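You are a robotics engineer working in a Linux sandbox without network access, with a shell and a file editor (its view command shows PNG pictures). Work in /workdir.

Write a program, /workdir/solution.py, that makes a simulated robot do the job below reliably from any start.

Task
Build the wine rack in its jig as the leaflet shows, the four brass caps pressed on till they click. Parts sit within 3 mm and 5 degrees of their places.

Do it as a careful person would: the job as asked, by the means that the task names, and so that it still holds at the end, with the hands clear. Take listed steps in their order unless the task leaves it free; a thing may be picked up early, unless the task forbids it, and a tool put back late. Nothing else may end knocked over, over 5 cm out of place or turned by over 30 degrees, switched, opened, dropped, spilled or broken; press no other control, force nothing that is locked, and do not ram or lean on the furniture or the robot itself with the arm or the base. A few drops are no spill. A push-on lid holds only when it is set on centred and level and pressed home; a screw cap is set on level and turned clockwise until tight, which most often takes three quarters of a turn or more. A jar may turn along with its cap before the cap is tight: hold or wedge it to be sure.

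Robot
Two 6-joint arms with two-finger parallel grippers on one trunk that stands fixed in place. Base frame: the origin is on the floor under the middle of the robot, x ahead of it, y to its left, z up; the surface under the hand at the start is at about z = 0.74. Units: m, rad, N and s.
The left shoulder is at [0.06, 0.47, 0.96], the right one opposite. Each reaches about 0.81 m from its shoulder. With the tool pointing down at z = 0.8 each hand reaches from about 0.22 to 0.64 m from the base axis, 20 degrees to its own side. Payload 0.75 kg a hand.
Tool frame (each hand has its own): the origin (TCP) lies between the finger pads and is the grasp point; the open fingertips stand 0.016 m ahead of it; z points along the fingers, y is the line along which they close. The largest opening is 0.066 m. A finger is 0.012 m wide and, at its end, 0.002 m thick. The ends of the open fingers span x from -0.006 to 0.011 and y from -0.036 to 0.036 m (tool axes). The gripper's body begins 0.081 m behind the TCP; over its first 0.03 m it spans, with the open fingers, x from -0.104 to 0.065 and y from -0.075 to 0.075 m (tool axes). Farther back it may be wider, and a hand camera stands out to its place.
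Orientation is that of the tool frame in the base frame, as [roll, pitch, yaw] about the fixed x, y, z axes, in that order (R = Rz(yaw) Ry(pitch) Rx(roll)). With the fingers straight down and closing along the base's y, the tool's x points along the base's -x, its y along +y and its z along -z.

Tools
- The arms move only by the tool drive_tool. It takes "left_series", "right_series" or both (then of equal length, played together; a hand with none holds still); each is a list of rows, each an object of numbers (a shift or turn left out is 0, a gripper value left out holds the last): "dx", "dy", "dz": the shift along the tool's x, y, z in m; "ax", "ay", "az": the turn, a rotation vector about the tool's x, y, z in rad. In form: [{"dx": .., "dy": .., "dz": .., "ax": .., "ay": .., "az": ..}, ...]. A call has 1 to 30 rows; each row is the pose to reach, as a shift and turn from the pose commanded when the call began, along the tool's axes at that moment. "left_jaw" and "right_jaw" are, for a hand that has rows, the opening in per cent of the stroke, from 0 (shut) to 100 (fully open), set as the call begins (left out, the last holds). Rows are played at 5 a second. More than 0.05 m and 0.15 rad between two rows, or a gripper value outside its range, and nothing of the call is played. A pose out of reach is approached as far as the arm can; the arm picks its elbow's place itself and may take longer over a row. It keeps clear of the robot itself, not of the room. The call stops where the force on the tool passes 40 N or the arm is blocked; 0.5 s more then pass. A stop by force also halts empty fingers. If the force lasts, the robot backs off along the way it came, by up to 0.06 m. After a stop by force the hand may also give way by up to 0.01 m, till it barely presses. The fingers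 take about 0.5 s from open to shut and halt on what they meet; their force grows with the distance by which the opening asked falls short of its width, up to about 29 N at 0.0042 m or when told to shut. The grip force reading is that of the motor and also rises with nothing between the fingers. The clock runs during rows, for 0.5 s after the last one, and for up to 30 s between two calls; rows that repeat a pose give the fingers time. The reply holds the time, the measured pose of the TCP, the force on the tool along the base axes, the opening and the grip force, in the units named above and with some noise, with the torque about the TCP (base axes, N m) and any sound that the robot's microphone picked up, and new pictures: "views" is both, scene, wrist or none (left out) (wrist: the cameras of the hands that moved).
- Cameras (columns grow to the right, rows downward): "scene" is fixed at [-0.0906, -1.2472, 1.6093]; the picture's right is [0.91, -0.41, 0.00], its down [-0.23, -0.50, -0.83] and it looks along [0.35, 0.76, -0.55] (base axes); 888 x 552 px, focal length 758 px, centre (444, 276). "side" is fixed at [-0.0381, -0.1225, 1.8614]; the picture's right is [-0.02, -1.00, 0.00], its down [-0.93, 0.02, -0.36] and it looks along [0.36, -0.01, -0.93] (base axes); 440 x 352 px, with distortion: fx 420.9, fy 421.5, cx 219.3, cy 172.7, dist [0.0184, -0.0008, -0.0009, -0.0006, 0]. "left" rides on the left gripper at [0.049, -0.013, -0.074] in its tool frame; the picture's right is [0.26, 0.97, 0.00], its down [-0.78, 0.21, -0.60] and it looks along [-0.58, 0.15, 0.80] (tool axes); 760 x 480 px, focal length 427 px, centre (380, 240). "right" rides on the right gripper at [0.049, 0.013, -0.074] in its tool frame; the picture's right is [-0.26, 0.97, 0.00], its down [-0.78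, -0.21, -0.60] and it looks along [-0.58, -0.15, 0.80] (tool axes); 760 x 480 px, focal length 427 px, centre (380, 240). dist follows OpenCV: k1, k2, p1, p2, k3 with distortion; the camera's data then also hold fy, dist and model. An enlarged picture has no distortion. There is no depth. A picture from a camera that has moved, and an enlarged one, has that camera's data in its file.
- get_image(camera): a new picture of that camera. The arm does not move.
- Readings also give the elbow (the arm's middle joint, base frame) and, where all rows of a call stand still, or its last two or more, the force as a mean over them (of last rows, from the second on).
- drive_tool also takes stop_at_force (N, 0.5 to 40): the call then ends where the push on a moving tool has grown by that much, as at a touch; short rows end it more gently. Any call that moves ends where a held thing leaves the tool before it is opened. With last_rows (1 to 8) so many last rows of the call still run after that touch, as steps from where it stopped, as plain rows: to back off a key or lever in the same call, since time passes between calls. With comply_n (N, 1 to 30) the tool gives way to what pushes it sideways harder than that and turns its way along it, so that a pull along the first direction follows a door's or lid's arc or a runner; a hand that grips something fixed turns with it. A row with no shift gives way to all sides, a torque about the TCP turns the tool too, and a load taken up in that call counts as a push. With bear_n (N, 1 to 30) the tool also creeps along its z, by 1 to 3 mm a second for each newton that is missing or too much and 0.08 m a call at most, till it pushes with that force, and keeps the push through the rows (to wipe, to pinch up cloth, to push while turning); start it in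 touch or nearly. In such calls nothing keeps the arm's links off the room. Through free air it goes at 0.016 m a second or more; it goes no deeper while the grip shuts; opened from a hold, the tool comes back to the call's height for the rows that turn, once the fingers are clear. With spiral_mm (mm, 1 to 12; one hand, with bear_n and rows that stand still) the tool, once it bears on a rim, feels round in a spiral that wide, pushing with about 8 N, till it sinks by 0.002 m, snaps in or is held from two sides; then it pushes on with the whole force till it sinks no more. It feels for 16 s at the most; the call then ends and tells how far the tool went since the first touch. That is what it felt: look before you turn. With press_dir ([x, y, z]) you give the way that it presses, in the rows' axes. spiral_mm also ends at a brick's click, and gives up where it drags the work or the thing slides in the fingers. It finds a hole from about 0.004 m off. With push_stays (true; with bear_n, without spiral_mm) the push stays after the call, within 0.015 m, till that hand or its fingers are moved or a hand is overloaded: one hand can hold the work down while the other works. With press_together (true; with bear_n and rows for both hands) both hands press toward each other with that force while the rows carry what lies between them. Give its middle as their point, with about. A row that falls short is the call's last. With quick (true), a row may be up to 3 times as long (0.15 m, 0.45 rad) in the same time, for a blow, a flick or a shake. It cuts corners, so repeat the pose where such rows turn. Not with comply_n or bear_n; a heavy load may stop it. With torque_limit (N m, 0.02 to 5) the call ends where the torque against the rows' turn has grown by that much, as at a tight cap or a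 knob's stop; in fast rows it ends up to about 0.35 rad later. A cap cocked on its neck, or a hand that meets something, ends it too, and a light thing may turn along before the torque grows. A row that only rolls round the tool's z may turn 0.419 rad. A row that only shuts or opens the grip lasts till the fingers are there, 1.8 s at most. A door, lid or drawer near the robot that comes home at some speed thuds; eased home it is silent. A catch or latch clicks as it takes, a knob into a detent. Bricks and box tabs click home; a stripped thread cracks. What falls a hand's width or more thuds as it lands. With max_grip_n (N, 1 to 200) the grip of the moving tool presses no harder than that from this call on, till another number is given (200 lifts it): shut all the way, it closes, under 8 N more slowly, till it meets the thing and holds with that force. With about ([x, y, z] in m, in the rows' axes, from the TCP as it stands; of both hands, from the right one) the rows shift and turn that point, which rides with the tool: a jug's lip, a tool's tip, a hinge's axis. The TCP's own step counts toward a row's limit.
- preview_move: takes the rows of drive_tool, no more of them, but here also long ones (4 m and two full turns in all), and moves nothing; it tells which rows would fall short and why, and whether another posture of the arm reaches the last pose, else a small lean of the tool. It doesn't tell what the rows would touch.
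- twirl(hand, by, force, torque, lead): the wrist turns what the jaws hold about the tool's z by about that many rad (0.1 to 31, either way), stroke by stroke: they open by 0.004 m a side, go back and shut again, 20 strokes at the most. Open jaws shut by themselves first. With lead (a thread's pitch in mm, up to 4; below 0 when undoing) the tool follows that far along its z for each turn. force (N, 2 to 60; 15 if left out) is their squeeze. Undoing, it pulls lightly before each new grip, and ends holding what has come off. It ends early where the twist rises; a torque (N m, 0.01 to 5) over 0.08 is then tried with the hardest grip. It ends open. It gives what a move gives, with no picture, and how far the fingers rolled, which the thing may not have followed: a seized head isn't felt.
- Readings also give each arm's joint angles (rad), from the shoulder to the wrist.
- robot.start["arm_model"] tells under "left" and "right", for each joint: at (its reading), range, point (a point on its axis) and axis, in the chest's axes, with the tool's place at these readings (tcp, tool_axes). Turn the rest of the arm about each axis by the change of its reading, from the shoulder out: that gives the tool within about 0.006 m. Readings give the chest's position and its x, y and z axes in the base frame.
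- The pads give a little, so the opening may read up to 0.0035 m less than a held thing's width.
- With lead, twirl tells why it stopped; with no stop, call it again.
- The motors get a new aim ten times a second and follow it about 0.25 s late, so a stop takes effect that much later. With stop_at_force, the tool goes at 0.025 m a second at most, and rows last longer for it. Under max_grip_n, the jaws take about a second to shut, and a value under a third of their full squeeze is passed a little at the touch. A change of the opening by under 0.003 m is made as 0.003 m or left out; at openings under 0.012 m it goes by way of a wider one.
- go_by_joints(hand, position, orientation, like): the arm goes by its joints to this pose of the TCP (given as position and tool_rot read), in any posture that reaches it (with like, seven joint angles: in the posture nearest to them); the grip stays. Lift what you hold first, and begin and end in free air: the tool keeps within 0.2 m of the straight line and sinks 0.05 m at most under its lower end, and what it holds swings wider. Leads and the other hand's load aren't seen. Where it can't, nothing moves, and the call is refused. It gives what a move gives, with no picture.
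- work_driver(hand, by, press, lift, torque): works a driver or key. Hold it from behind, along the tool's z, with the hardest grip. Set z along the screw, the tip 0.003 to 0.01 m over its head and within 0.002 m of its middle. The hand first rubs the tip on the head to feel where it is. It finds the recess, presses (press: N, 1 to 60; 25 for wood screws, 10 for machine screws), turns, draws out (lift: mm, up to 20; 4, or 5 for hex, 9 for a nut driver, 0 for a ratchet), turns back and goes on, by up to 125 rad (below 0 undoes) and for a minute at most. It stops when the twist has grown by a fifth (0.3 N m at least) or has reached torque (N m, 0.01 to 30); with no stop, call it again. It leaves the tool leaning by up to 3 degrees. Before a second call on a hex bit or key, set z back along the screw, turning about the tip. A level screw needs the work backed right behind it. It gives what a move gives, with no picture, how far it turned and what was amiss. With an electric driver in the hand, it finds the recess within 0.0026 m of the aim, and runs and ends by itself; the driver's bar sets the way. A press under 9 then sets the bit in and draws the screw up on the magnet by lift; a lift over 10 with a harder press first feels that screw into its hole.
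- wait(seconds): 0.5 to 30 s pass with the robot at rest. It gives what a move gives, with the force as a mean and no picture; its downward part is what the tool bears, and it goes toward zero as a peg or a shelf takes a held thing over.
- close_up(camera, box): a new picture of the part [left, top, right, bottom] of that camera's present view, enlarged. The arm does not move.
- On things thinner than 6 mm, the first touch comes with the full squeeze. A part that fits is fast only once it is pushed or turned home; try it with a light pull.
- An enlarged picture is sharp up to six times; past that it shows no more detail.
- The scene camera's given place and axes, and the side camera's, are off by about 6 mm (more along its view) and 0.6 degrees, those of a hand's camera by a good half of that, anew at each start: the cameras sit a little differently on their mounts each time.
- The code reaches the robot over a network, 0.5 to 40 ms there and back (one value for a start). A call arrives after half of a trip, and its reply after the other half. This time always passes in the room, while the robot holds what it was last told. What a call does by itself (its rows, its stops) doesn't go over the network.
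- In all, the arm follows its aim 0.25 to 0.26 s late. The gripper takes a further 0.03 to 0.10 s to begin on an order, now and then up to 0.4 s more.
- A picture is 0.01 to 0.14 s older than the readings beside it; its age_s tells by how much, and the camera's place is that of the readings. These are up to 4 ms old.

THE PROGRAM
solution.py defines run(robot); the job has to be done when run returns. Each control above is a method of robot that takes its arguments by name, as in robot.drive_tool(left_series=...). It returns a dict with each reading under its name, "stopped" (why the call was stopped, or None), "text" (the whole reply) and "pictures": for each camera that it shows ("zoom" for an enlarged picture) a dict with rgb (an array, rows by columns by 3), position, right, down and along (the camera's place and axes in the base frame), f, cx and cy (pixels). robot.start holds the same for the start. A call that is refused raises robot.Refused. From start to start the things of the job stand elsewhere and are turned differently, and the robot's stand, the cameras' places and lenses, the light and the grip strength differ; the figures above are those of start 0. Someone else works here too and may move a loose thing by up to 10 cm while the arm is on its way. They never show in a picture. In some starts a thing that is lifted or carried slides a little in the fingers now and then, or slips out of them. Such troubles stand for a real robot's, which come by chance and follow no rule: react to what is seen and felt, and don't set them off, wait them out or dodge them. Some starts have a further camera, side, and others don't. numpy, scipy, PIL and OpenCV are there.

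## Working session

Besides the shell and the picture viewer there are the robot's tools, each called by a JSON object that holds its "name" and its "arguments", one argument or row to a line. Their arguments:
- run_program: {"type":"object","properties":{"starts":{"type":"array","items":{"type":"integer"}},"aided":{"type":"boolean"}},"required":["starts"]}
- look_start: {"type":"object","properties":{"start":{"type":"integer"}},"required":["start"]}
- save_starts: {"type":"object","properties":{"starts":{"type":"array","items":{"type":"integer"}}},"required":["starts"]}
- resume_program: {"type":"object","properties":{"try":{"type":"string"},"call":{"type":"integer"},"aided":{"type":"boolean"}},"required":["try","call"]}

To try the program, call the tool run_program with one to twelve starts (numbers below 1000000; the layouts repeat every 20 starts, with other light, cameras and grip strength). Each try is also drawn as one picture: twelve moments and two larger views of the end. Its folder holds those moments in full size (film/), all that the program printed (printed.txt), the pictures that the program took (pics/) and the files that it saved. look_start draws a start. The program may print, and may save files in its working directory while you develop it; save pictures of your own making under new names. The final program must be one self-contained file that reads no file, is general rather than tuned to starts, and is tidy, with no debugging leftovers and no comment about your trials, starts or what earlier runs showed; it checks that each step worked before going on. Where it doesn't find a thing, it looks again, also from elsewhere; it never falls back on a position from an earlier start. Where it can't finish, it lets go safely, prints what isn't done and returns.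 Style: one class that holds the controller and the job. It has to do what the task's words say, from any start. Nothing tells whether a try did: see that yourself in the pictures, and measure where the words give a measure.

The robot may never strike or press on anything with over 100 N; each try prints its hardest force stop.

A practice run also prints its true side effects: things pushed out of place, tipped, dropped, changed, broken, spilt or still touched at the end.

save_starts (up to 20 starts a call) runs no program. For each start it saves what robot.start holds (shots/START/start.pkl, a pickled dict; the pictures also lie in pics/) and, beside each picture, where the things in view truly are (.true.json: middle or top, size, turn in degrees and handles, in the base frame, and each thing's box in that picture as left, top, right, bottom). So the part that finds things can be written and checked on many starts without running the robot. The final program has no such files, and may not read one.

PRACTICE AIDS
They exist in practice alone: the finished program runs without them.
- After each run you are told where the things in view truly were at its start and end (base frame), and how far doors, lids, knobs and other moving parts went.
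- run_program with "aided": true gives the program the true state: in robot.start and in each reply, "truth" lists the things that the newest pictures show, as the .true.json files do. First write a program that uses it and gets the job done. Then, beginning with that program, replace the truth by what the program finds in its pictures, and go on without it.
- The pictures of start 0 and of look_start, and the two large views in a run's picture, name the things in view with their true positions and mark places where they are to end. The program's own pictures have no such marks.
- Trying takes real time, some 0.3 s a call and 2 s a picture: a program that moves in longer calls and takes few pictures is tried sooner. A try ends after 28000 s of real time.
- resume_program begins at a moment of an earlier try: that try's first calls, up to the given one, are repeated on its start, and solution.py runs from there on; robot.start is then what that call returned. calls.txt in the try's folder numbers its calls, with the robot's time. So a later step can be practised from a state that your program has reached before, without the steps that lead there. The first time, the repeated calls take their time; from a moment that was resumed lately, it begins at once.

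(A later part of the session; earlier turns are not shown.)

```bash
cd /workdir/dev; cat src/c_vision.py
```

```text
# ---------------------------------------------------------------- matching models to pictures

# Each material's tone against the table's: mean, deviation and correlations of brightness, red and blue.
COLOURS = {TABLE: ((-.09, 0, .01), (.25, .032, .047), (0, 0, -.35)),
           PLY: ((.46, .32, -.22), (.18, .027, .05), (-.35, .25, -.65)),
           OAK: ((0, .4, -.1), (.32, .04, .07), (-.08, .6, -.45)),
           DARK: ((-.64, .3, .09), (.32, .06, .09), (0, .7, -.13)),
           STOP: ((-.11, .76, -.33), (.28, .08, .14), (-.4, .6, -.7)),
           BRASS: ((-.2, .33, -.63), (.42, .07, .17), (.2, .6, -.1)),
           ROBOT: ((-.66, .14, .22), (.35, .06, .09), (-.4, .35, -.7)),
           BEECH: ((.55, .33, -.13), (.25, .04, .06), (-.4, .3, -.6)),
           CARD: ((.6, .15, .2), (.3, .05, .08), (0, 0, -.4))}
TONE_LO, TONE_HI, TONE_STEPS = np.array([-1.8, -.4, -1.3]), np.array([1.6, 1.2, .7]), 64


def colour_table():
    grid = np.stack(np.meshgrid(*np.linspace(TONE_LO, TONE_HI, TONE_STEPS).T, indexing='ij'), -1)
    likelihoods = []
    for mean, deviation, (a, b, c) in COLOURS.values():
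        cov = np.outer(deviation, deviation) * [[1, a, b], [a, 1, c], [b, c, 1]]
        distance = ((grid - mean) @ np.linalg.inv(cov) * (grid - mean)).sum(-1)
        likelihoods.append((1 + distance / 6) ** -4.5 / np.sqrt(np.linalg.det(cov)))
    likelihoods = np.stack(likelihoods, -1)
    return (likelihoods / (likelihoods.sum(-1, keepdims=True) + 2)).astype(np.float32)


COLOUR_TABLE = colour_table()


def tone(rgb):
    c = np.log(rgb + 8)
    return np.stack([c.mean(-1), c[..., 0] - c[..., 1], c[..., 2] - c[..., 1]], -1)


def materials(rgb, tint):
    """The probability of each material for each colour."""
    k = np.round((tone(rgb) - tint - TONE_LO) / (TONE_HI - TONE_LO) * (TONE_STEPS - 1))
    k = np.clip(k, 0, TONE_STEPS - 1).astype(int)
    return COLOUR_TABLE[k[..., 0], k[..., 1], k[..., 2]]


def table_tone(rgb):
    """The tone of the green table, which tells a camera's brightness and colour cast."""
    tones = tone(cv2.resize(rgb, None, fx=.2, fy=.2, interpolation=cv2.INTER_AREA)).reshape(-1, 3)
    tones = tones[tones[:, 0] > min(3.7, np.median(tones[:, 0]))]
    green = -tones[:, 1] - .4 * tones[:, 2]
    tint = np.median(tones[green > np.percentile(green, 96)], 0)
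    for _ in range(4):
        tint = np.median(tones[np.linalg.norm((tones - tint) / [.6, .07, .12], axis=1) < 1], 0)
    return tint


def camera_pose(picture):
    axes = np.array([picture[name] for name in ('right', 'down', 'along')]).T
    return pose_of(picture['position'], Rotation.from_matrix(axes).as_matrix())


def lens_of(picture, camera):
    return Record(camera=camera, f=picture['f'], centre=np.array([picture['cx'], picture['cy']]) - .5,
                  size=np.array(picture['rgb'].shape[1::-1]))


def project(view, points):
    """Pixels and depths of points in the world."""
    p = carry(inverse(world(view.camera)), points)
    return p[..., :2] / np.maximum(p[..., 2:], 1e-4) * view.f + view.centre, p[..., 2]


def enter(planes, origin, directions):
    """How far along each ray it enters a convex solid."""
    rate = planes[:, :3] @ directions.T
    with np.errstate(divide='ignore', invalid='ignore'):
        t = -(planes[:, :3] @ origin + planes[:, 3])[:, None] / rate
    first, last = np.where(rate < 0, t, -np.inf).max(0), np.where(rate >= 0, t, np.inf).min(0)
    return np.where((first < last) & (first > 0), first, np.inf)


def cast(view, pixels, scenery):
    """Depth, material and index in the scenery of what each pixel should show."""
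    C = world(view.camera)
    directions = np.c_[(pixels - view.centre) / view.f, np.ones(len(pixels))] @ C[:3, :3].T
    depth, material, owner = np.full(len(pixels), np.inf), np.full(len(pixels), TABLE), np.full(len(pixels), -1)
    for k, thing in enumerate(scenery + view.blinds):
        back, shape = inverse(world(thing)), thing.shape
        origin, local = carry(back, C[:3, 3]), directions @ back[:3, :3].T
        within = box_distance(origin, shape.lo, shape.hi) <= 0
        near = np.flatnonzero(within | (enter(shape.bounds, origin, local) < depth))
        for stuff, planes in shape.pieces if len(near) else ():
            t = enter(planes, origin, local[near])
            hit = t < depth[near]
            depth[near[hit]], material[near[hit]], owner[near[hit]] = t[hit], stuff, k
    return depth, material, owner


def outline(view, thing, gap):
    """Points about gap pixels apart on the edges that face the camera: place, pixel, depth and direction."""
    shape, T = thing.shape, world(thing)
    eye = carry(inverse(T), world(view.camera)[:3, 3])
    faces = (unit(eye - shape.edges[:, :1]) * shape.edges[:, 2:]).sum(-1)
    sharp = (shape.edges[:, 2] * shape.edges[:, 3]).sum(1) < .73
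    facing = ((faces.max(1) > .02) & (sharp | (faces.min(1) < .02)))[shape.edge]
    points, along = shape.points[facing], shape.along[facing]
    for r0, z0, r1, z1 in shape.cones:
        cosine = (r0 + (r1 - r0) / (z1 - z0) * (eye[2] - z0)) / np.hypot(*eye[:2])
        for side in (-1, 1) if abs(cosine) < 1 else ():
            angle = np.arctan2(eye[1], eye[0]) + side * np.arccos(cosine)
            low, high = [np.array([r * np.cos(angle), r * np.sin(angle), z]) for r, z in ((r0, z0), (r1, z1))]
            line = np.linspace(low, high, int((z1 - z0) / MM) + 2)[1:-1]
            points, along = np.r_[points, line], np.r_[along, np.tile(unit(high - low), (len(line), 1))]
    pixel, depth = project(view, carry(T, points))
    run = project(view, carry(T, points + along * MM))[0] - pixel
    use = np.flatnonzero((depth > .02) & (pixel > 3).all(1) & (pixel < view.size - 4).all(1))
    use = use[np.diff(np.cumsum(np.linalg.norm(run[use], axis=1)) // gap, prepend=-1) > 0]
    return points[use], pixel[use], depth[use], unit(run[use])


def samples(view, things, scenery, gap=7):
    """The things' edge points that should show, with their normal in the picture and the materials beside them."""
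    found = [outline(view, thing, gap) for thing in things]
    point, pixel, depth, run = [np.concatenate(column) for column in zip(*found)]
    thing = np.repeat(np.arange(len(things)), [len(row[0]) for row in found])
    normal = np.c_[-run[:, 1], run[:, 0]]
    hit, material, owner = [a.reshape(3, -1) for a in
                            cast(view, np.r_[pixel, pixel - 2 * normal, pixel + 2 * normal], scenery)]
    own = owner[1:] == np.array([(scenery + view.blinds).index(each) for each in things])[thing]
    use = (hit[0] > depth - 1.1 * MM) & (own | (hit[1:] > depth - 3 * MM - 12 * depth / view.f)).all(0)
    return Record(point=point[use], pixel=pixel[use], normal=normal[use], thing=thing[use],
                  sides=material[1:, use].T)


def jacobian(view, seen, things, free):
    """How each sample's pixel moves with steps of the free frames: samples x 2 x parameters."""
    C, riding = world(view.camera), chain(view.camera)
    J = np.zeros((len(seen.point), 2, 6 * len(free)))
    for k in np.unique(seen.thing):
        use, carrying = seen.thing == k, chain(things[k])
        places = carry(world(things[k]), seen.point[use])
        p = carry(inverse(C), places)
        lens = view.f / p[:, 2, None, None] * (C[:3, :2].T - (p[:, :2] / p[:, 2:])[:, :, None] * C[:3, 2])
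        for i, frame in enumerate(free):
            sign = (frame in carrying) - (frame in riding)
            if sign:
                T = world(frame)
                local = sign * lens @ T[:3, :3]
                J[use, :, 6 * i:6 * i + 6] = np.dstack([local, np.cross(carry(inverse(T), places)[:, None], local)])
    return J


def find_edges(view, seen, reach):
    """The three likeliest edges of the picture along each sample's normal: offsets, scores and contrasts."""
    at = seen.pixel[:, None] + np.arange(-reach - 3, reach + 4)[:, None] * seen.normal[:, None]
    run = seen.normal[:, None, ::-1] * [1, -1]
    profile = np.mean([cv2.remap(view.rgb, (at + k * run).astype(np.float32), None, cv2.INTER_LINEAR,
                                 borderMode=cv2.BORDER_REPLICATE) for k in range(-2, 3)], 0)
    tones, rows, n = tone(profile), np.arange(len(profile)), 2 * reach + 1
    strength = np.linalg.norm((tones[:, 3:-1] - tones[:, 1:-3]) * [1, 2, 1], axis=2)
    peak = (strength[:, 1:-1] >= strength[:, :-2]) & (strength[:, 1:-1] > strength[:, 2:])
    chance = materials((profile[:, 1:] + profile[:, :-1]) / 2, view.tint)
    a, b = chance[rows, :, seen.sides[:, 0]], chance[rows, :, seen.sides[:, 1]]
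    suits = np.where(seen.sides[:, :1] == seen.sides[:, 1:], .5 * np.minimum(a[:, :n], a[:, 5:]),
                     .9 * np.clip(a[:, :n] - a[:, 5:] + b[:, 5:] - b[:, :n], 0, 1))
    contrast = peak * np.clip((strength[:, 1:-1] - .03) / .15, 0, 1)
    score = contrast * (.1 + suits)
    best, rows = np.argsort(-score, 1)[:, :3], rows[:, None]
    slope = ((profile[:, 3:-1] - profile[:, 1:-3]) ** 2).sum(2)
    before, on, after = [slope[rows, best + k] for k in range(3)]
    return best - reach + 1.3 * (after - before) / (before + on + after + 1e-6), score[rows, best], contrast[rows, best]


def search(view, things, scenery, free, rng, count=1500):
    """Moves the free frames to where the things' outlines best part the picture's materials."""
    seen = samples(view, things, scenery, 9)
    use = rng.permutation(np.flatnonzero(seen.sides[:, 0] != seen.sides[:, 1]))[:350]
    if len(use) < 10:
        return
    root = np.linalg.cholesky(block_diag(*[frame.cov for frame in free]))
    J = (jacobian(view, seen, things, free)[use] @ root).reshape(-1, len(root)).astype(np.float32)
    metric = J.T @ J / len(use)
    steps = rng.normal(size=(count, len(root)))
    for scale in np.geomspace(max(np.sqrt(np.trace(metric)) / 4, 3), 2.5, 5):
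        chance = np.pad(cv2.GaussianBlur(view.chance, (0, 0), scale / 3), ((1, 1), (1, 1), (0, 0)))
        height, width, depth = chance.shape
        at = (seen.pixel[use] + (steps.astype(np.float32) @ J.T).reshape(len(steps), -1, 2)) / 2 + 1.25
        score = -.004 * (steps ** 2).sum(1)
        for side in (-1, 1):
            cell = np.clip(at + side * scale / 2 * seen.normal[use], 0, [width - 1, height - 1]).astype(int)
            k = (cell[..., 1] * width + cell[..., 0]) * depth
            score += side * (chance.take(k + seen.sides[use, 1]) - chance.take(k + seen.sides[use, 0])).mean(1) / 2
        order = np.argsort(-score)
        jitter = np.linalg.cholesky(np.linalg.inv(metric / (.45 * scale) ** 2 + 3 * np.eye(len(root))))
        parents = order[(rng.random(count // 2) ** 2 * count / 25).astype(int)]
        steps = np.r_[steps[order[:1]], steps[parents] + rng.normal(size=(count // 2, len(root))) @ jitter.T]
    for frame, step in zip(free, (root @ steps[0]).reshape(-1, 6)):
        frame.pose = frame.pose @ step_pose(step)


def fit(views, things, scenery, free, prior=None, reaches=(8, 4, 3)):
    """Moves the free frames till the things' edges lie on the pictures' edges.

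    Gives the frames' covariances and, by view and thing, how many edge points should show, how many do,
    and how many lie on a crisp edge of whatever colours.
    """
    prior = [frame.pose for frame in free] if prior is None else prior
    known = information = block_diag(*[np.linalg.inv(frame.cov) for frame in free])
    due = found = crisp = np.zeros((len(views), len(things)))
    for reach in reaches:
        rows = []
        for k, view in enumerate(views):
            seen = samples(view, things, scenery)
            if len(seen.point):
                rows.append((np.einsum('ij,ijk->ik', seen.normal, jacobian(view, seen, things, free)),
                             *find_edges(view, seen, reach), seen.thing + k * len(things)))
        if not rows:
            break
        J, offset, score, contrast, tally = [np.concatenate(column) for column in zip(*rows)]
        moved = np.concatenate([pose_step(inverse(pose) @ frame.pose) for pose, frame in zip(prior, free)])
        step = np.zeros(len(moved))
        for width in np.geomspace(.7 * reach, max(.8, reach / 5), 8):
            weight = score * np.exp(-.5 * ((offset - (J @ step)[:, None]) / width) ** 2)
            weight /= weight.sum(1, keepdims=True) + .2
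            variance = max(width, 1.3) ** 2
            information = (J.T * weight.sum(1) / variance) @ J + known
            step = np.linalg.solve(information, J.T @ (weight * offset).sum(1) / variance - known @ moved)
        for frame, own in zip(free, step.reshape(-1, 6)):
            frame.pose = frame.pose @ step_pose(own)
        hits = (contrast * (np.abs(offset - (J @ step)[:, None]) < 1.3)).max(1)
        due, found, crisp = [np.bincount(tally, w, due.size).reshape(due.shape) for w in (None, weight.sum(1), hits)]
    cov = np.linalg.inv(information)
    return Record(due=due, found=found, crisp=crisp, support=found.sum() / max(due.sum(), 1),
                  cov={frame: cov[6 * i:6 * i + 6, 6 * i:6 * i + 6] for i, frame in enumerate(free)})


def reconsider(view, part, scenery, poses):
    """Gives a part on the table another pose, near one of these, if its edges show clearly better there."""
    doubt, reaches, margin = ((2, 1), (9, 4), 8) if part.kind in BARS else ((4, 10), (16, 8, 4), 3)
    tries = []
    for pose in (part.pose, *poses):
        part.pose, part.cov = pose, lying(pose, *doubt)
        result = fit([view], [part], scenery, [part], reaches=reaches)
        tries.append((result.crisp.sum() - result.due.sum() / 2 + (0 if tries else margin), part.pose, part.cov))
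    _, part.pose, part.cov = max(tries, key=lambda row: row[0])


def pixel_grid(view, gap):
    x, y = np.meshgrid(*[np.arange(n // gap) * gap + (gap - 1) / 2 for n in view.size])
    return np.c_[x.ravel(), y.ravel()], x.shape


def colours_at(views, thing, scenery):
    """For points of a thing that should show in the views, the probability that they have its colour."""
    chances = [np.zeros(1)]
    for view in views:
        pixel, depth = project(view, carry(world(thing), thing.shape.filling))
        pixel = pixel[(depth > .02) & (pixel > 0).all(1) & (pixel < view.size - 2).all(1)]
        _, material, owner = cast(view, pixel, scenery)
        shows = owner == scenery.index(thing)
        column, row = (pixel[shows] / 2).astype(int).T
        chances.append(view.chance[row, column, material[shows]])
    return np.concatenate(chances)


def filled(views, thing, scenery):
    return colours_at(views, thing, scenery).mean()


def notches_agree(views, bar, scenery):
    """Whether a bar's upper face is unevenly lit where it should be notched and even elsewhere, from -1 to 1."""
    T, total = world(bar), 0
    up = max(np.r_[np.eye(3)[1:], -np.eye(3)[1:]], key=lambda face: face @ T[2, :3])
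    along, across = np.meshgrid(np.arange(-17, 18) * MM, np.array([-7, -6, 6, 7]) * MM)
    patch = along[..., None] * [1, 0, 0] + across[..., None] * np.cross(up, [1, 0, 0]) + up * bar.shape.hi
    for mark, notch in zip(bar.shape.marks, bar.shape.notches):
        votes = []
        for view in views:
            pixel, depth = project(view, carry(T, mark + patch))
            if (depth > .02).all() and (pixel > 0).all() and (pixel < view.size - 1).all():
                if (cast(view, pixel[:, ::4].reshape(-1, 2), scenery)[0] > depth[:, ::4].ravel() - 3 * MM).all():
                    light = tone(cv2.remap(view.rgb, pixel.astype(np.float32), None, cv2.INTER_LINEAR))[..., 0].mean(0)
                    light -= np.linspace(light[:3].mean(), light[-3:].mean(), len(light))
                    votes.append(np.clip(np.log(light.std() / .07 + 1e-6), -1, 1))
        total += (1 if up[2] * notch >= 0 else -1) * sum(votes) / (len(votes) + .3) / 3
    return total


MAP_CELL = 4 * MM
MAP_GRID = np.stack(np.meshgrid(np.arange(-.4, .44, MAP_CELL), np.arange(-.7, .7, MAP_CELL), indexing='ij'), -1)


def table_map(views, scenery, z):
    """The materials as seen from above at height z, leaving out what the scenery explains or hides."""
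    points = np.dstack([MAP_GRID, np.full(MAP_GRID.shape[:2], z)])
    total, weights = np.zeros((*MAP_GRID.shape[:2], len(COLOURS))), 1e-6
    for view in views:
        pixels, size = pixel_grid(view, 4)
        free = (cast(view, pixels, scenery)[2] < 0).reshape(size).astype(np.float32)
        pixel, depth = project(view, points)
        at = (pixel + .5).astype(np.float32)
        sight = points - world(view.camera)[:3, 3]
        weight = cv2.remap(cv2.erode(free, None), at / 4 - .5, None, cv2.INTER_NEAREST) * (depth > .02)
        weight = (weight * sight[..., 2] ** 6 / (sight ** 2).sum(-1) ** 4).astype(np.float32)[..., None]
        total, weights = total + weight * cv2.remap(view.chance, at / 2 - .5, None, cv2.INTER_LINEAR), weights + weight
    return total / weights


def oblongs(inside, around, length, width, yaws, count):
    """The likeliest places in a map for an oblong of one material amid another: scores and poses, best first."""
    n = int(np.hypot(length, width) / 2 * MM / MAP_CELL) + 4
    offsets = np.mgrid[-n:n + 1, -n:n + 1].transpose(1, 2, 0) * MAP_CELL / MM
    best, best_yaw, cores = np.zeros(inside.shape), np.zeros(inside.shape, int), []
    for k, yaw in enumerate(yaws):
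        beyond = (np.abs(offsets @ turn(2, yaw)[:2, :2]) - [length / 2, width / 2]).max(-1)
        core, rim = beyond < -1, (beyond > 2) & (beyond < 11)
        within, without = [cv2.filter2D(chance, -1, np.float32(mask / mask.sum()), borderType=cv2.BORDER_CONSTANT)
                           for chance, mask in ((inside, core), (around, rim))]
        score = within * (.3 + .7 * without)
        best_yaw[score > best], best = k, np.maximum(best, score)
        cores.append(np.argwhere(core) - n)
    peaks = np.argwhere((best == cv2.dilate(best, np.ones((5, 5)))) & (best > .13))
    found, taken = [], np.zeros(inside.shape, bool)
    for i, j in peaks[np.argsort(-best[tuple(peaks.T)])][:20 * count]:
        cells = tuple(np.clip(cores[best_yaw[i, j]] + [i, j], 0, np.array(inside.shape) - 1).T)
        if taken[cells].mean() < .15:
            taken[cells] = True
            found.append((best[i, j], shift(*MAP_GRID[i, j]) @ turn(2, yaws[best_yaw[i, j]])))
    return found[:count]


SPACE_CELL = 6 * MM
SPACE = np.moveaxis(np.mgrid[-44:48, -108:109, -2:32], 0, -1) * SPACE_CELL


def space_map(views, scenery, material):
    """For each cell of space, how far the views tell of a material there that the scenery doesn't explain."""
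    total, weights = np.zeros(SPACE.shape[:3]), 1
    for view in views:
        pixels, size = pixel_grid(view, 4)
        depth, expected, _ = [a.reshape(size) for a in cast(view, pixels, scenery)]
        vote = cv2.resize(view.chance[..., material], size[::-1], interpolation=cv2.INTER_AREA) - .35
        vote = np.where(cv2.dilate(np.uint8(expected == material), None), np.minimum(vote, .05), vote)
        pixel, distance = project(view, SPACE)
        column, row = np.moveaxis(np.clip(pixel / 4 + 1, 0, np.add(size[::-1], 1)).astype(int), -1, 0)
        shows = (distance > .05) & (distance < np.pad(depth, 1)[row, column])
        total, weights = total + shows * np.pad(vote, 1)[row, column], weights + shows
    return total / weights


def rods(space, length, count, rng):
    """The likeliest places in a map of space for a rod, best first: poses with x along it and y level."""
    cells, n, found = np.argwhere(space > .12), int(length * MM / SPACE_CELL), []
    pairs = cells[rng.integers(len(cells), size=(2, 100000))] if len(cells) else np.zeros((2, 0, 3))
    apart = np.linalg.norm(pairs[1] - pairs[0], axis=1)
    first, second = pairs[:, (apart > n / 5) & (apart < n)][:, :20000]
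    lines = first[:, None] + np.arange(-n, n)[:, None] * unit(second - first)[:, None]
    at = np.clip(np.round(lines) + 1, 0, np.add(space.shape, 1)).astype(int)
    sums = np.cumsum(np.pad(space, 1, constant_values=-1)[tuple(np.moveaxis(at, -1, 0))], 1)
    scores = (sums[:, n:] - sums[:, :n]) / n
    ends = lines[np.arange(len(lines))[:, None], scores.argmax(1)[:, None] + [1, n]] * SPACE_CELL + SPACE[0, 0, 0]
    scores, middles, along = scores.max(1), ends.mean(1), unit(second - first)
    while len(found) < count and scores.max(initial=0) > .03:
        k = scores.argmax()
        level = unit(np.cross([1e-3, 0, 1], along[k]))
        found.append(pose_of(middles[k], np.c_[along[k], level, np.cross(along[k], level)]))
        scores[(np.linalg.norm(middles - middles[k], axis=1) < .02) & (np.abs(along @ along[k]) > .99)] = 0
    return found
```

```bash
cd /workdir/dev; cat src/d_arms.py src/d_job.py src/f_survey.py
```

```text
# ---------------------------------------------------------------- arm kinematics

UPPER_ARM, FOREARM, HAND = np.array([.05955, 0, .3]), .3, .2
JOINT_AXES = (2, 1, 1, 0, 1, 0)
REACH, STROKE = .6, .066
JOINT_LO, JOINT_HI = np.array([-2.9, -1.3, .3, -2.2, .2, -2.9]), np.array([2.9, 1.215, 2.75, 2.2, 2.05, 2.9])
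# What the soft joints lose to weight and to friction (rad), as a constant and for each kg m that they bear.
SAG = np.array([[0, -4.6, -5, -.9, .2, .4], [0, -18.3, -6.2, -83, -53, 0]]) * 1e-3
FRICTION = np.array([[2.2, 10.1, 7.7, 3.1, 3.3, 3.6], [0, 11.2, 0, 0, 0, 0]]) * 1e-3
STIFFNESS = np.array([200, 280, 340, 60, 110, 60])
# Deviations of what an arm's readings leave out: the joints' zeros, its stand, its tool, and a passing rest.
ARM_ERRORS = np.r_[np.array([1, 1, 1, 2, 2.5, 2.5]) * DEG, np.array([30, 30, 8]) * MM, np.array([.4, .4, 2]) * DEG,
                   [2 * MM] * 3, [1 * DEG] * 3, [.35 * MM] * 3, [.1 * DEG] * 3]


def links(q):
    """The frames of the six joints and of the tool in the shoulder's frame, for one posture or several."""
    q = np.asarray(q)
    offsets = (shift(), shift(), shift(*UPPER_ARM) @ turn(1, -np.pi / 2), shift(FOREARM), shift(), shift())
    frames = [shift()]
    for k, (offset, axis) in enumerate(zip(offsets, JOINT_AXES)):
        frames.append(frames[-1] @ offset @ turn(axis, q[..., k]))
    return frames[1:] + [frames[-1] @ shift(HAND) @ turn(1, np.pi / 2)]


def posture(T, reach=REACH):
    """Joint angles for tool poses in the shoulder's frame, and by how much the wrist falls short of them."""
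    wrist = T[..., :3, 3] - HAND * T[..., :3, 2]
    wanted, height = np.hypot(wrist[..., 0], wrist[..., 1]), np.clip(wrist[..., 2], -.5, .5)
    out = np.clip(wanted, .05, np.sqrt(reach ** 2 - height ** 2))
    span, upper, lean = np.hypot(out, height), np.linalg.norm(UPPER_ARM), np.arctan2(out, height)
    waist = np.arctan2(wrist[..., 1], wrist[..., 0])
    shoulder = (lean - np.arccos((upper ** 2 + span ** 2 - FOREARM ** 2) / (2 * upper * span))
                - np.arctan2(UPPER_ARM[0], UPPER_ARM[2]))
    elbow = lean + np.arccos((FOREARM ** 2 + span ** 2 - upper ** 2) / (2 * FOREARM * span)) - shoulder
    M = turn(1, np.pi / 2 - shoulder - elbow) @ turn(2, -waist) @ T @ turn(1, -np.pi / 2)
    q = np.stack([waist, shoulder, elbow, np.arctan2(M[..., 1, 0], -M[..., 2, 0]),
                  np.arccos(np.clip(M[..., 0, 0], -1, 1)), np.arctan2(M[..., 0, 1], M[..., 0, 2])], -1)
    return q, np.abs(wanted - out)


def rises(frames, point):
    """How fast a point of the arm rises with each joint."""
    return np.array([np.cross(T[:3, axis], point - T[:3, 3])[2] for T, axis in zip(frames, JOINT_AXES)])


def leads(q):
    """How far each joint's command must lie from where it is to go, going down and going up."""
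    frames = links(q)
    moment = -(1.3 * rises(frames, frames[2][:3, 3]) * [1, 1, 0, 0, 0, 0] + .6 * rises(frames, frames[4][:3, 3])
               + rises(frames, carry(frames[6], [0, 0, -.11])))
    return SAG[0] + SAG[1] * moment + [[-1], [1]] * (FRICTION[0] + FRICTION[1] * np.abs(moment))


def error_jacobian(q):
    """How a step of the tool, in its own axes, follows from the arm's errors (see ARM_ERRORS)."""
    *joints, tool = links(q)
    axes = np.array([T[:3, axis] for T, axis in zip(joints, JOINT_AXES)])
    levers = tool[:3, 3] - np.array([T[:3, 3] for T in joints])
    J = np.block([[np.cross(axes, levers).T, np.eye(3), np.cross(np.eye(3), tool[:3, 3]).T],
                  [axes.T, np.zeros((3, 3)), np.eye(3)]])
    return np.c_[np.kron(np.eye(2), tool[:3, :3].T) @ J, np.eye(6), np.eye(6)]


def strain(q):
    """A cost that grows near the joints' limits, a straight elbow and a straight wrist; infinite beyond them."""
    room = np.minimum(q - JOINT_LO, JOINT_HI - q)
    cost = (np.maximum(1 - room / [.3, .33, .7, 1.2, .4, .4], 0) ** 2 + 3 * np.maximum(1 - room / .025, 0)).sum(-1)
    return np.where((room < 0).any(-1), np.inf, cost)


def percent(width):
    return float(np.clip(width / STROKE * 100, 0, 100))


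def hand_balls(width):
    """Balls that cover the hand at an opening, in the tool's axes: centres and radii."""
    tip = np.array([[x, y, z] for s in (0, 1) for t in (0, 1)
                    for x, y, z in (((-16, 18)[s], (6, 22)[t], -34), ((-1.2, 10.3)[s], 3 * t, 13))])
    finger = np.r_[skin(tip, (10, 10, 3.5)), skin(box((-20, 6, -66), (30, 27, -42)), 16)] * MM + [0, width / 2, 0]
    palm = np.concatenate([skin(box(np.add(lo, 6), np.subtract(hi, 6)), 20) for lo, hi in PALM]) * MM
    finger_radii = np.interp(finger[:, 2], [-.04, 0], [3 * MM, 0])
    return np.r_[finger, finger * [1, -1, 1], palm], np.r_[finger_radii, finger_radii, np.full(len(palm), 12 * MM)]


# ---------------------------------------------------------------- the leaflet's steps and the ways to hold a part

def seat(kind, x, y, z, yaw, depth):
    """A part's place in the rack, and how deep the part goes into what lies below it."""
    return Record(kind=kind, pose=shift(x * MM, y * MM, z * MM) @ turn(2, yaw * DEG), depth=depth * MM)


def layer(bottom, rail_depth, cross_depth):
    z, half = bottom + BAR_HEIGHT / 2, BAR_HEIGHT / 2
    return [seat('rail', PITCH, 0, z, 90, rail_depth), seat('rail', -PITCH, 0, z, 90, rail_depth),
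            seat('cross', 0, PITCH, z, 0, cross_depth), seat('cross', 0, -PITCH, z, 0, cross_depth),
            seat('middle', 0, 0, z, 0, half), seat('key', 0, 0, z, 90, half)]


def corners(kind, z, depth):
    return [seat(kind, x * PITCH, y * PITCH, z, 0, depth) for x in (-1, 1) for y in (-1, 1)]


UPPER_LAYER = BAR_HEIGHT + POST_LENGTH
PROUD = 2  # How far a cap stands up till it is pressed.
SEATS = (layer(0, 6, BAR_HEIGHT / 2) + corners('post', BAR_HEIGHT, LOWER_TENON)
         + layer(UPPER_LAYER, UPPER_TENON, UPPER_TENON - BAR_HEIGHT / 2)
         + corners('cap', UPPER_LAYER + BAR_HEIGHT + PROUD, UPPER_TENON - BAR_HEIGHT - PROUD))
POSTS_IN = 1 + max(index for index, each in enumerate(SEATS) if each.kind == 'post')
PAD = shift(4.75 * MM, 0, 11 * MM)
FINGERTIP = np.array([[-.3, 0, 16], [9.8, 0, 16]]) * MM


def grip_pose(kind, along, height, tilt, roll=0):
    """The jaws in a part's frame, the fingertips' lowest corner at a height over its underside."""
    low = SHAPES[kind].lo[2] + 5 * MM * (abs(np.sin(tilt)) + np.cos(tilt)) + 14 * MM * abs(np.sin(roll))
    return shift(along, 0, low + height) @ turn(0, roll) @ turn(1, np.pi + tilt) @ inverse(PAD)


def lifted(kind, jaws):
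    """Where the jaws go on taking a part: back the way they came with a cap, straight up with the others."""
    return jaws @ shift(z=-40 * MM) if kind == 'cap' else shift(z=35 * MM) @ jaws


def laid(shape, attitude):
    """The pose in which a shape that is turned so touches the table, its middle over the origin."""
    corners = carry(attitude, box(shape.lo, shape.hi))
    return shift(*-corners.mean(0)[:2], TABLE_Z - corners[:, 2].min()) @ attitude


def make_handling(kind):
    """How a kind of part is held (poses of the jaws in its frame, with costs), its symmetries and how it may lie."""
    if kind == 'post':
        places, steepest = [(0, z, (z - 60) / 200) for z in (60, 75, 90, 104)], 66
        attitudes = turn(1, np.array([90, -90]) * DEG)
    elif kind == 'cap':
        places, steepest, attitudes = [(0, 2, 0)], 48, [shift()]
    else:
        places = [(s * x, z, (x / 100) ** 2 + (z - 3) / 10) for s in (-1, 1)
                  for x, z in ((20, 3), (34, 3), (48, 3), (60, 3), (74, 8))]
        steepest, attitudes = 48, turn(0, np.arange(4) * 90 * DEG)
    tilts = np.arange(-steepest, steepest + 1, 6) * DEG
    grips = np.array([grip_pose(kind, x * MM, z * MM, tilt) for x, z, _ in places for tilt in tilts])
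    costs = np.array([cost + .5 * (tilt - .1) ** 2 for _, _, cost in places for tilt in tilts])
    shape = SHAPES[kind]
    points, radii = hand_balls(shape.hi[1] - shape.lo[1] + 10 * MM)
    fits = clearance(carry(grips, points), radii, [body(kind, shift())]) > 1.5 * MM
    middle, size = (shape.hi + shape.lo) / 2, (shape.hi - shape.lo)[::-1 if kind == 'post' else 1]
    return Record(kind=kind, grips=grips[fits], costs=costs[fits], width=size[1], opening=size[1] + 10 * MM,
                  turns=turn(2, np.arange(0, 360, 180 if kind in BARS else 15) * DEG),
                  back=(70 if kind == 'post' else 45) * MM, middle=middle, size=size,
                  rests=np.array([laid(shape, attitude) for attitude in attitudes]))


def regripped(handling, grips, costs=0):
    return Record(**{**vars(handling), 'grips': grips, 'costs': np.zeros(len(grips)) + costs})


HANDLING = {each.kind: make_handling(each.kind) for each in SEATS[:7] + SEATS[-1:]}
# A cap that fell may stand right, upside down or on its side; it is turned over with grips from all round.
CAP_RESTS = np.array([laid(SHAPES['cap'], turn(2, yaw * DEG) @ turn(1, pitch * DEG))
                      for pitch, yaw in [(0, 0), (180, 0)] + [(90, yaw) for yaw in range(0, 360, 30)]])
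TUMBLING = regripped(HANDLING['cap'], shift(z=5 * MM) @ turn(1, np.arange(0, 360, 12) * DEG) @ inverse(PAD))
# How unsure a part's pose in the jaws is: on being taken, from look to look, and once it has slid.
TAKEN, CREEP = spread((2, .4, 2), (.5, 1.5, .5)), spread((.7, .15, .7), (.1, .5, .1))
SLIDE = spread((4, .1, 4), (.1, 4, .1))
MOUNTED = spread(4, .3)
SEATED = spread((.8, .8, .3), .3)
YAWS = np.arange(0, 180, 3) * DEG
SURE = .35
DETOUR = 1.2
CARD_LEAN, TIPPING, SWAY = 25 * DEG, 55 * DEG, 10 * DEG
# Places on the left to survey the table from (eye x, y, z and target x, y); the right arm mirrors them.
STATIONS = ((-.15, .11, .33, -.12, .03), (-.19, .3, .33, -.17, .29), (-.13, .38, .36, -.1, .42),
            (-.08, .28, .38, -.04, .28), (.03, .37, .36, .09, .42), (.04, .3, .36, .12, .3), (.1, .14, .34, .17, .1))
# Where about its seat a part is tried, one attempt after the other.
PROBES = np.array([(0, 0), (0, 0), (1, 1), (-1, -1), (1, -1), (-1, 1), (0, 2), (0, -2), (2, 0), (-2, 0)]) * MM
MOST_SETBACKS, MOST_MOVES = 12, 80


    # ------------------------------------------------------------ finding things

    def find_jig(self):
        """Finds the jig, makes it the world's origin and locates both hands by it."""
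        for x, y in ((-.1, .17), (-.02, .13), (-.14, .26)):
            views = [self.look_from(arm, np.array([x, side * y, .42]), np.array([x + .1, side * .06, 0]))
                     for arm, side in zip(self.arms, (1, -1))]
            views = [view for view in views if view]
            for view in views:
                self.locate_jaws(view)
            if any(map(self.anchor, views)):
                return [self.observe([view]) for view in views]
        raise RuntimeError('the jig is not to be seen')

    def anchor(self, view):
        """Moves the origin to where a view shows the jig; tells whether it shows."""
        arm, chance = view.arm, table_map([view], [], 0)
        for _, guess in oblongs(chance[..., PLY], chance[..., TABLE], *BOARD[:2], YAWS[:30] - 45 * DEG, 1):
            self.move_origin(guess)
            expected, errors, cov, self.fixtures = arm.hand.pose, arm.errors.copy(), arm.cov.copy(), [self.jig]
            if self.observe([view]):
                jig, arm.errors, arm.cov = expected @ inverse(arm.hand.pose), errors, cov
                self.move_origin(shift(*jig[:2, 3]) @ turn(2, np.arctan2(*jig[1::-1, 0])))
                return True
            self.move_origin(inverse(guess))
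            self.fixtures = []
        return False

    def move_origin(self, pose):
        self.keep_out[0].pose = inverse(pose) @ self.keep_out[0].pose
        for arm in self.arms:
            arm.stand = inverse(pose) @ arm.stand
            self.pose_arm(arm)

    def look_round(self, arm, stations):
        """Views of the table from the stations (eye x, y, z and target x, y) that the arm gets to."""
        views = []
        for station in stations:
            view = self.look_from(arm, np.array(station[:3]), np.r_[station[3:], 0])
            if view:
                self.locate_jaws(view)
                self.observe([view])
                views.append(self.freeze(view))
        return views

    def tour(self):
        """Views of the whole table, from slightly different places each time."""
        views = []
        for arm, side in zip(self.arms, (1, -1)):
            self.make_way(self.other(arm))
            jitter = self.rng.uniform(-.03, .03, 5) * bool(self.fixtures[1:] or self.setbacks)
            views += self.look_round(arm, np.multiply(STATIONS, [1, side, 1, 1, side]) + jitter)
        return views

    def match(self, views, things, scenery):
        """Fits a guessed thing, and those that ride on it, to the views; tells how well they show there."""
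        thing, scenery = things[0], scenery + things
        shown = [len(samples(view, things, scenery, 14).point) for view in views]
        best = [views[k] for k in np.argsort(shown)[::-1][:3] if shown[k] > .2 * max(shown)]
        if not best:
            return 0
        guess = thing.pose
        search(best[0], things, scenery, [thing], self.rng, 400)
        result = fit(best, things, scenery, [thing], [guess], (8, 5, 3, 3))
        thing.cov = result.cov[thing] + lying(thing.pose, 1.5, .5)
        notches = notches_agree(views, thing, scenery) if thing.kind in BARS else 0
        return result.support * np.mean([filled(best, each, scenery) for each in things]) ** .5 * (1 + notches / 2)

    def best_guess(self, views, guesses):
        """The score of the guessed part that matches the views best, and that part."""
        return max([(self.match(views, [guess], self.things()), guess) for guess in guesses], key=lambda row: row[0])

    def find_posts(self, views):
        """Finds the holder with the posts in it."""
        chance, tries = table_map(views, self.things(), TABLE_Z + HOLDER[2] * MM), []
        wood = chance[..., PLY] + chance[..., BEECH] + chance[..., OAK] / 2
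        for _, spot in oblongs(wood, chance[..., TABLE], *HOLDER[1::-1], YAWS, 4):
            pose = shift(z=TABLE_Z + HOLDER[2] * MM) @ spot @ turn(2, 90 * DEG)
            holder = body('holder', pose, lying(pose, 10, 3))
            things = [holder] + [body('post', shift(y=y * MM), parent=holder) for y in HOLDER_HOLES]
            tries.append((self.match(views, things, self.things()), things))
        score, things = max(tries, key=lambda row: row[0], default=(0, None))
        if score > SURE:
            self.holder = things[0]
            self.fixtures.append(self.holder)
            self.loose += [body('post', world(post), spread((1, 1, .3), (.4, .4, .01))) for post in things[1:]]

    def find_walls(self, views):
        """Keeps the arms off the leaflet and the other cards, which lean back from the far side of the table."""
        chance = table_map(views, self.things(), TABLE_Z)
        self.ground = cv2.morphologyEx(np.uint8(chance[..., TABLE] > .5), cv2.MORPH_CLOSE, np.ones((17, 17))) > 0
        self.ground[:, [0, -1]] = False
        card = (cv2.blur(chance[..., CARD], (3, 2)) > .6) & (MAP_GRID[..., 0] > BOARD[0] / 2 * MM)
        strips = card.reshape(len(card), -1, 5).any(2)
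        feet = np.where(strips.any(0), MAP_GRID[strips.argmax(0), 0, 0] - 8 * MM, MAP_GRID[-1, 0, 0])
        feet = np.floor(np.minimum(feet, np.median(feet)) / .005) * .005
        firsts = np.flatnonzero(np.diff(feet, prepend=0))
        self.keep_out = [Frame(shift(feet[a], MAP_GRID[0, 5 * a, 1], TABLE_Z) @ turn(1, CARD_LEAN),
                               shape=blocks_shape(((0, 0, 0), (200, 20 * (b - a), 400))))
                         for a, b in zip(firsts, [*firsts[1:], len(feet)])]

    def lacking(self, kind):
        return sum(each.kind == kind for each in SEATS) - sum(thing.kind == kind for thing in self.things())

    def forget_gone(self, views):
        """Forgets the loose parts whose places the views show bare."""
        for part in list(self.loose):
            chances = colours_at(views, part, self.things())
            if len(chances) > 12 and chances.mean() < .2:
                self.loose.remove(part)
                self.handy.discard(part.kind)

    def accept(self, score, part):
        """Takes a guessed part for real if it shows, is lacking and has room; tells whether it did."""
        if score > SURE and self.lacking(part.kind) > 0 and self.apart(part):
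            self.loose.append(part)
        return part in self.loose

    def find_parts(self, views, kinds):
        """Looks on the table for lacking parts of kinds that look alike; notes the places that are in doubt."""
        handling, tries = HANDLING[kinds[0]], []
        length, width, height = handling.size / MM
        length = POST_LENGTH if 'post' in kinds else length
        rests = handling.rests if self.fallen or 'post' in kinds else handling.rests[:1]
        chance = table_map(views, self.things() + self.keep_out, TABLE_Z + .7 * height * MM)
        unseen = ~chance.any(-1)
        inside, around = chance[..., SHAPES[kinds[0]].material] + .12 * unseen, chance[..., TABLE] + unseen
        for score, spot in oblongs(inside, around, length, width, YAWS if length > width else [0],
                                   sum(map(self.lacking, kinds)) + 3):
            guesses = [body(kind, pose, lying(pose, 10, 2)) for kind in kinds for pose in spot @ rests]
            tries.append((*self.best_guess(views, guesses), score > .3 and self.on_ground(spot[:3, 3])))
        doubts = [part for score, part, hint in sorted(tries, key=lambda row: -row[0])
                  if not self.accept(score, part) and hint]
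        self.lost += doubts[:sum(map(self.lacking, kinds))]

    def find_leaning(self, views, kinds):
        """Looks for a lacking bar or post that has fallen onto other things."""
        handling, kinds, tries = HANDLING[kinds[0]], [kind for kind in kinds if self.lacking(kind) > 0], []
        space = space_map(views, self.things() + self.keep_out, SHAPES[kinds[0]].material)
        rests = shift(z=-TABLE_Z - handling.size[2] / 2) @ handling.rests
        for axis in rods(space, handling.size[0] / MM, 3, self.rng):
            _, rough = self.best_guess(views, [body(kinds[0], axis @ turn(0, roll * DEG) @ rests[0], spread(7, 5))
                                               for roll in (0, 20, -20, 40, -40)])
            axis = rough.pose @ inverse(rests[0])
            tries.append(self.best_guess(views, [body(kind, pose, spread(5, 3)) for kind in kinds
                                                 for x in (0, -15, 15) for pose in axis @ shift(x * MM) @ rests]))
        for score, part in sorted(tries, key=lambda row: -row[0]):
            if not self.accept(score - .1, part) and score > SURE and self.apart(part) and not self.lost:
                self.lost.append(part)

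    def on_ground(self, points):
        cells = np.clip((points[..., :2] - MAP_GRID[0, 0]) // MAP_CELL, 0, np.array(self.ground.shape) - 1).astype(int)
        return self.ground[cells[..., 0], cells[..., 1]]

    def apart(self, part):
        """Whether nearly all of a part's body is free of the other known things."""
        points, others = carry(world(part), part.shape.filling), [each for each in self.things() if each is not part]
        return np.mean(clearance(points[:, None], np.zeros(1), others) < -2 * MM) < .1

    def survey(self, views, guesses=()):
        """Brings the known parts into line with the views, trying the guesses, the next seat and the holder first."""
        if self.holder is None:
            self.find_posts(views)
        if not self.ground.any():
            self.find_walls(views)
        self.forget_gone(views)
        due = SEATS[len(self.built)]
        places = [(due.kind, due.pose)] * bool(self.built) + [('post', pose) for pose in self.sockets()]
        for part in [*guesses, *[body(kind, pose, spread(2, 1)) for kind, pose in places]]:
            if self.lacking(part.kind) > 0:
                self.accept(self.match(views, [part], self.things()) * (not self.on_table(part)), part)
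        for kinds in (('rail', 'cross'), ('middle', 'key'), ('cap',), ('post',)):
            if sum(map(self.lacking, kinds)) > 0:
                self.find_parts(views, kinds)
            if sum(map(self.lacking, kinds)) > 0 and self.fallen and 'cap' not in kinds:
                self.find_leaning(views, kinds)

    def look_about(self, place):
        """Views of the surroundings of a place from the nearer arm."""
        arm = min(self.arms, key=lambda each: np.linalg.norm(each.base.pose[:3, 3] - place))
        self.make_way(self.other(arm))
        return self.look_round(arm, [(place[0] + x, place[1] + 1.2 * y, .36, place[0], place[1] + y)
                                     for x, y in ((-.1, -.09), (-.02, 0), (-.1, .09))])

    def seek(self, everywhere):
        """Looks for the parts that aren't known: about where they may be, and once all over the table."""
        views, toured = [], False
        for _ in range(4):
            guesses, self.lost = self.lost, []
            lacking = any(self.lacking(kind) > 0 for kind in HANDLING)
            if not toured and (everywhere or lacking and not guesses):
                views, toured = views + self.tour(), True
            elif not (lacking and guesses):
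                break
            for guess in guesses:
                views += self.look_about(guess.pose[:3, 3])
            self.survey(views, list(filter(self.astray, guesses)))
```

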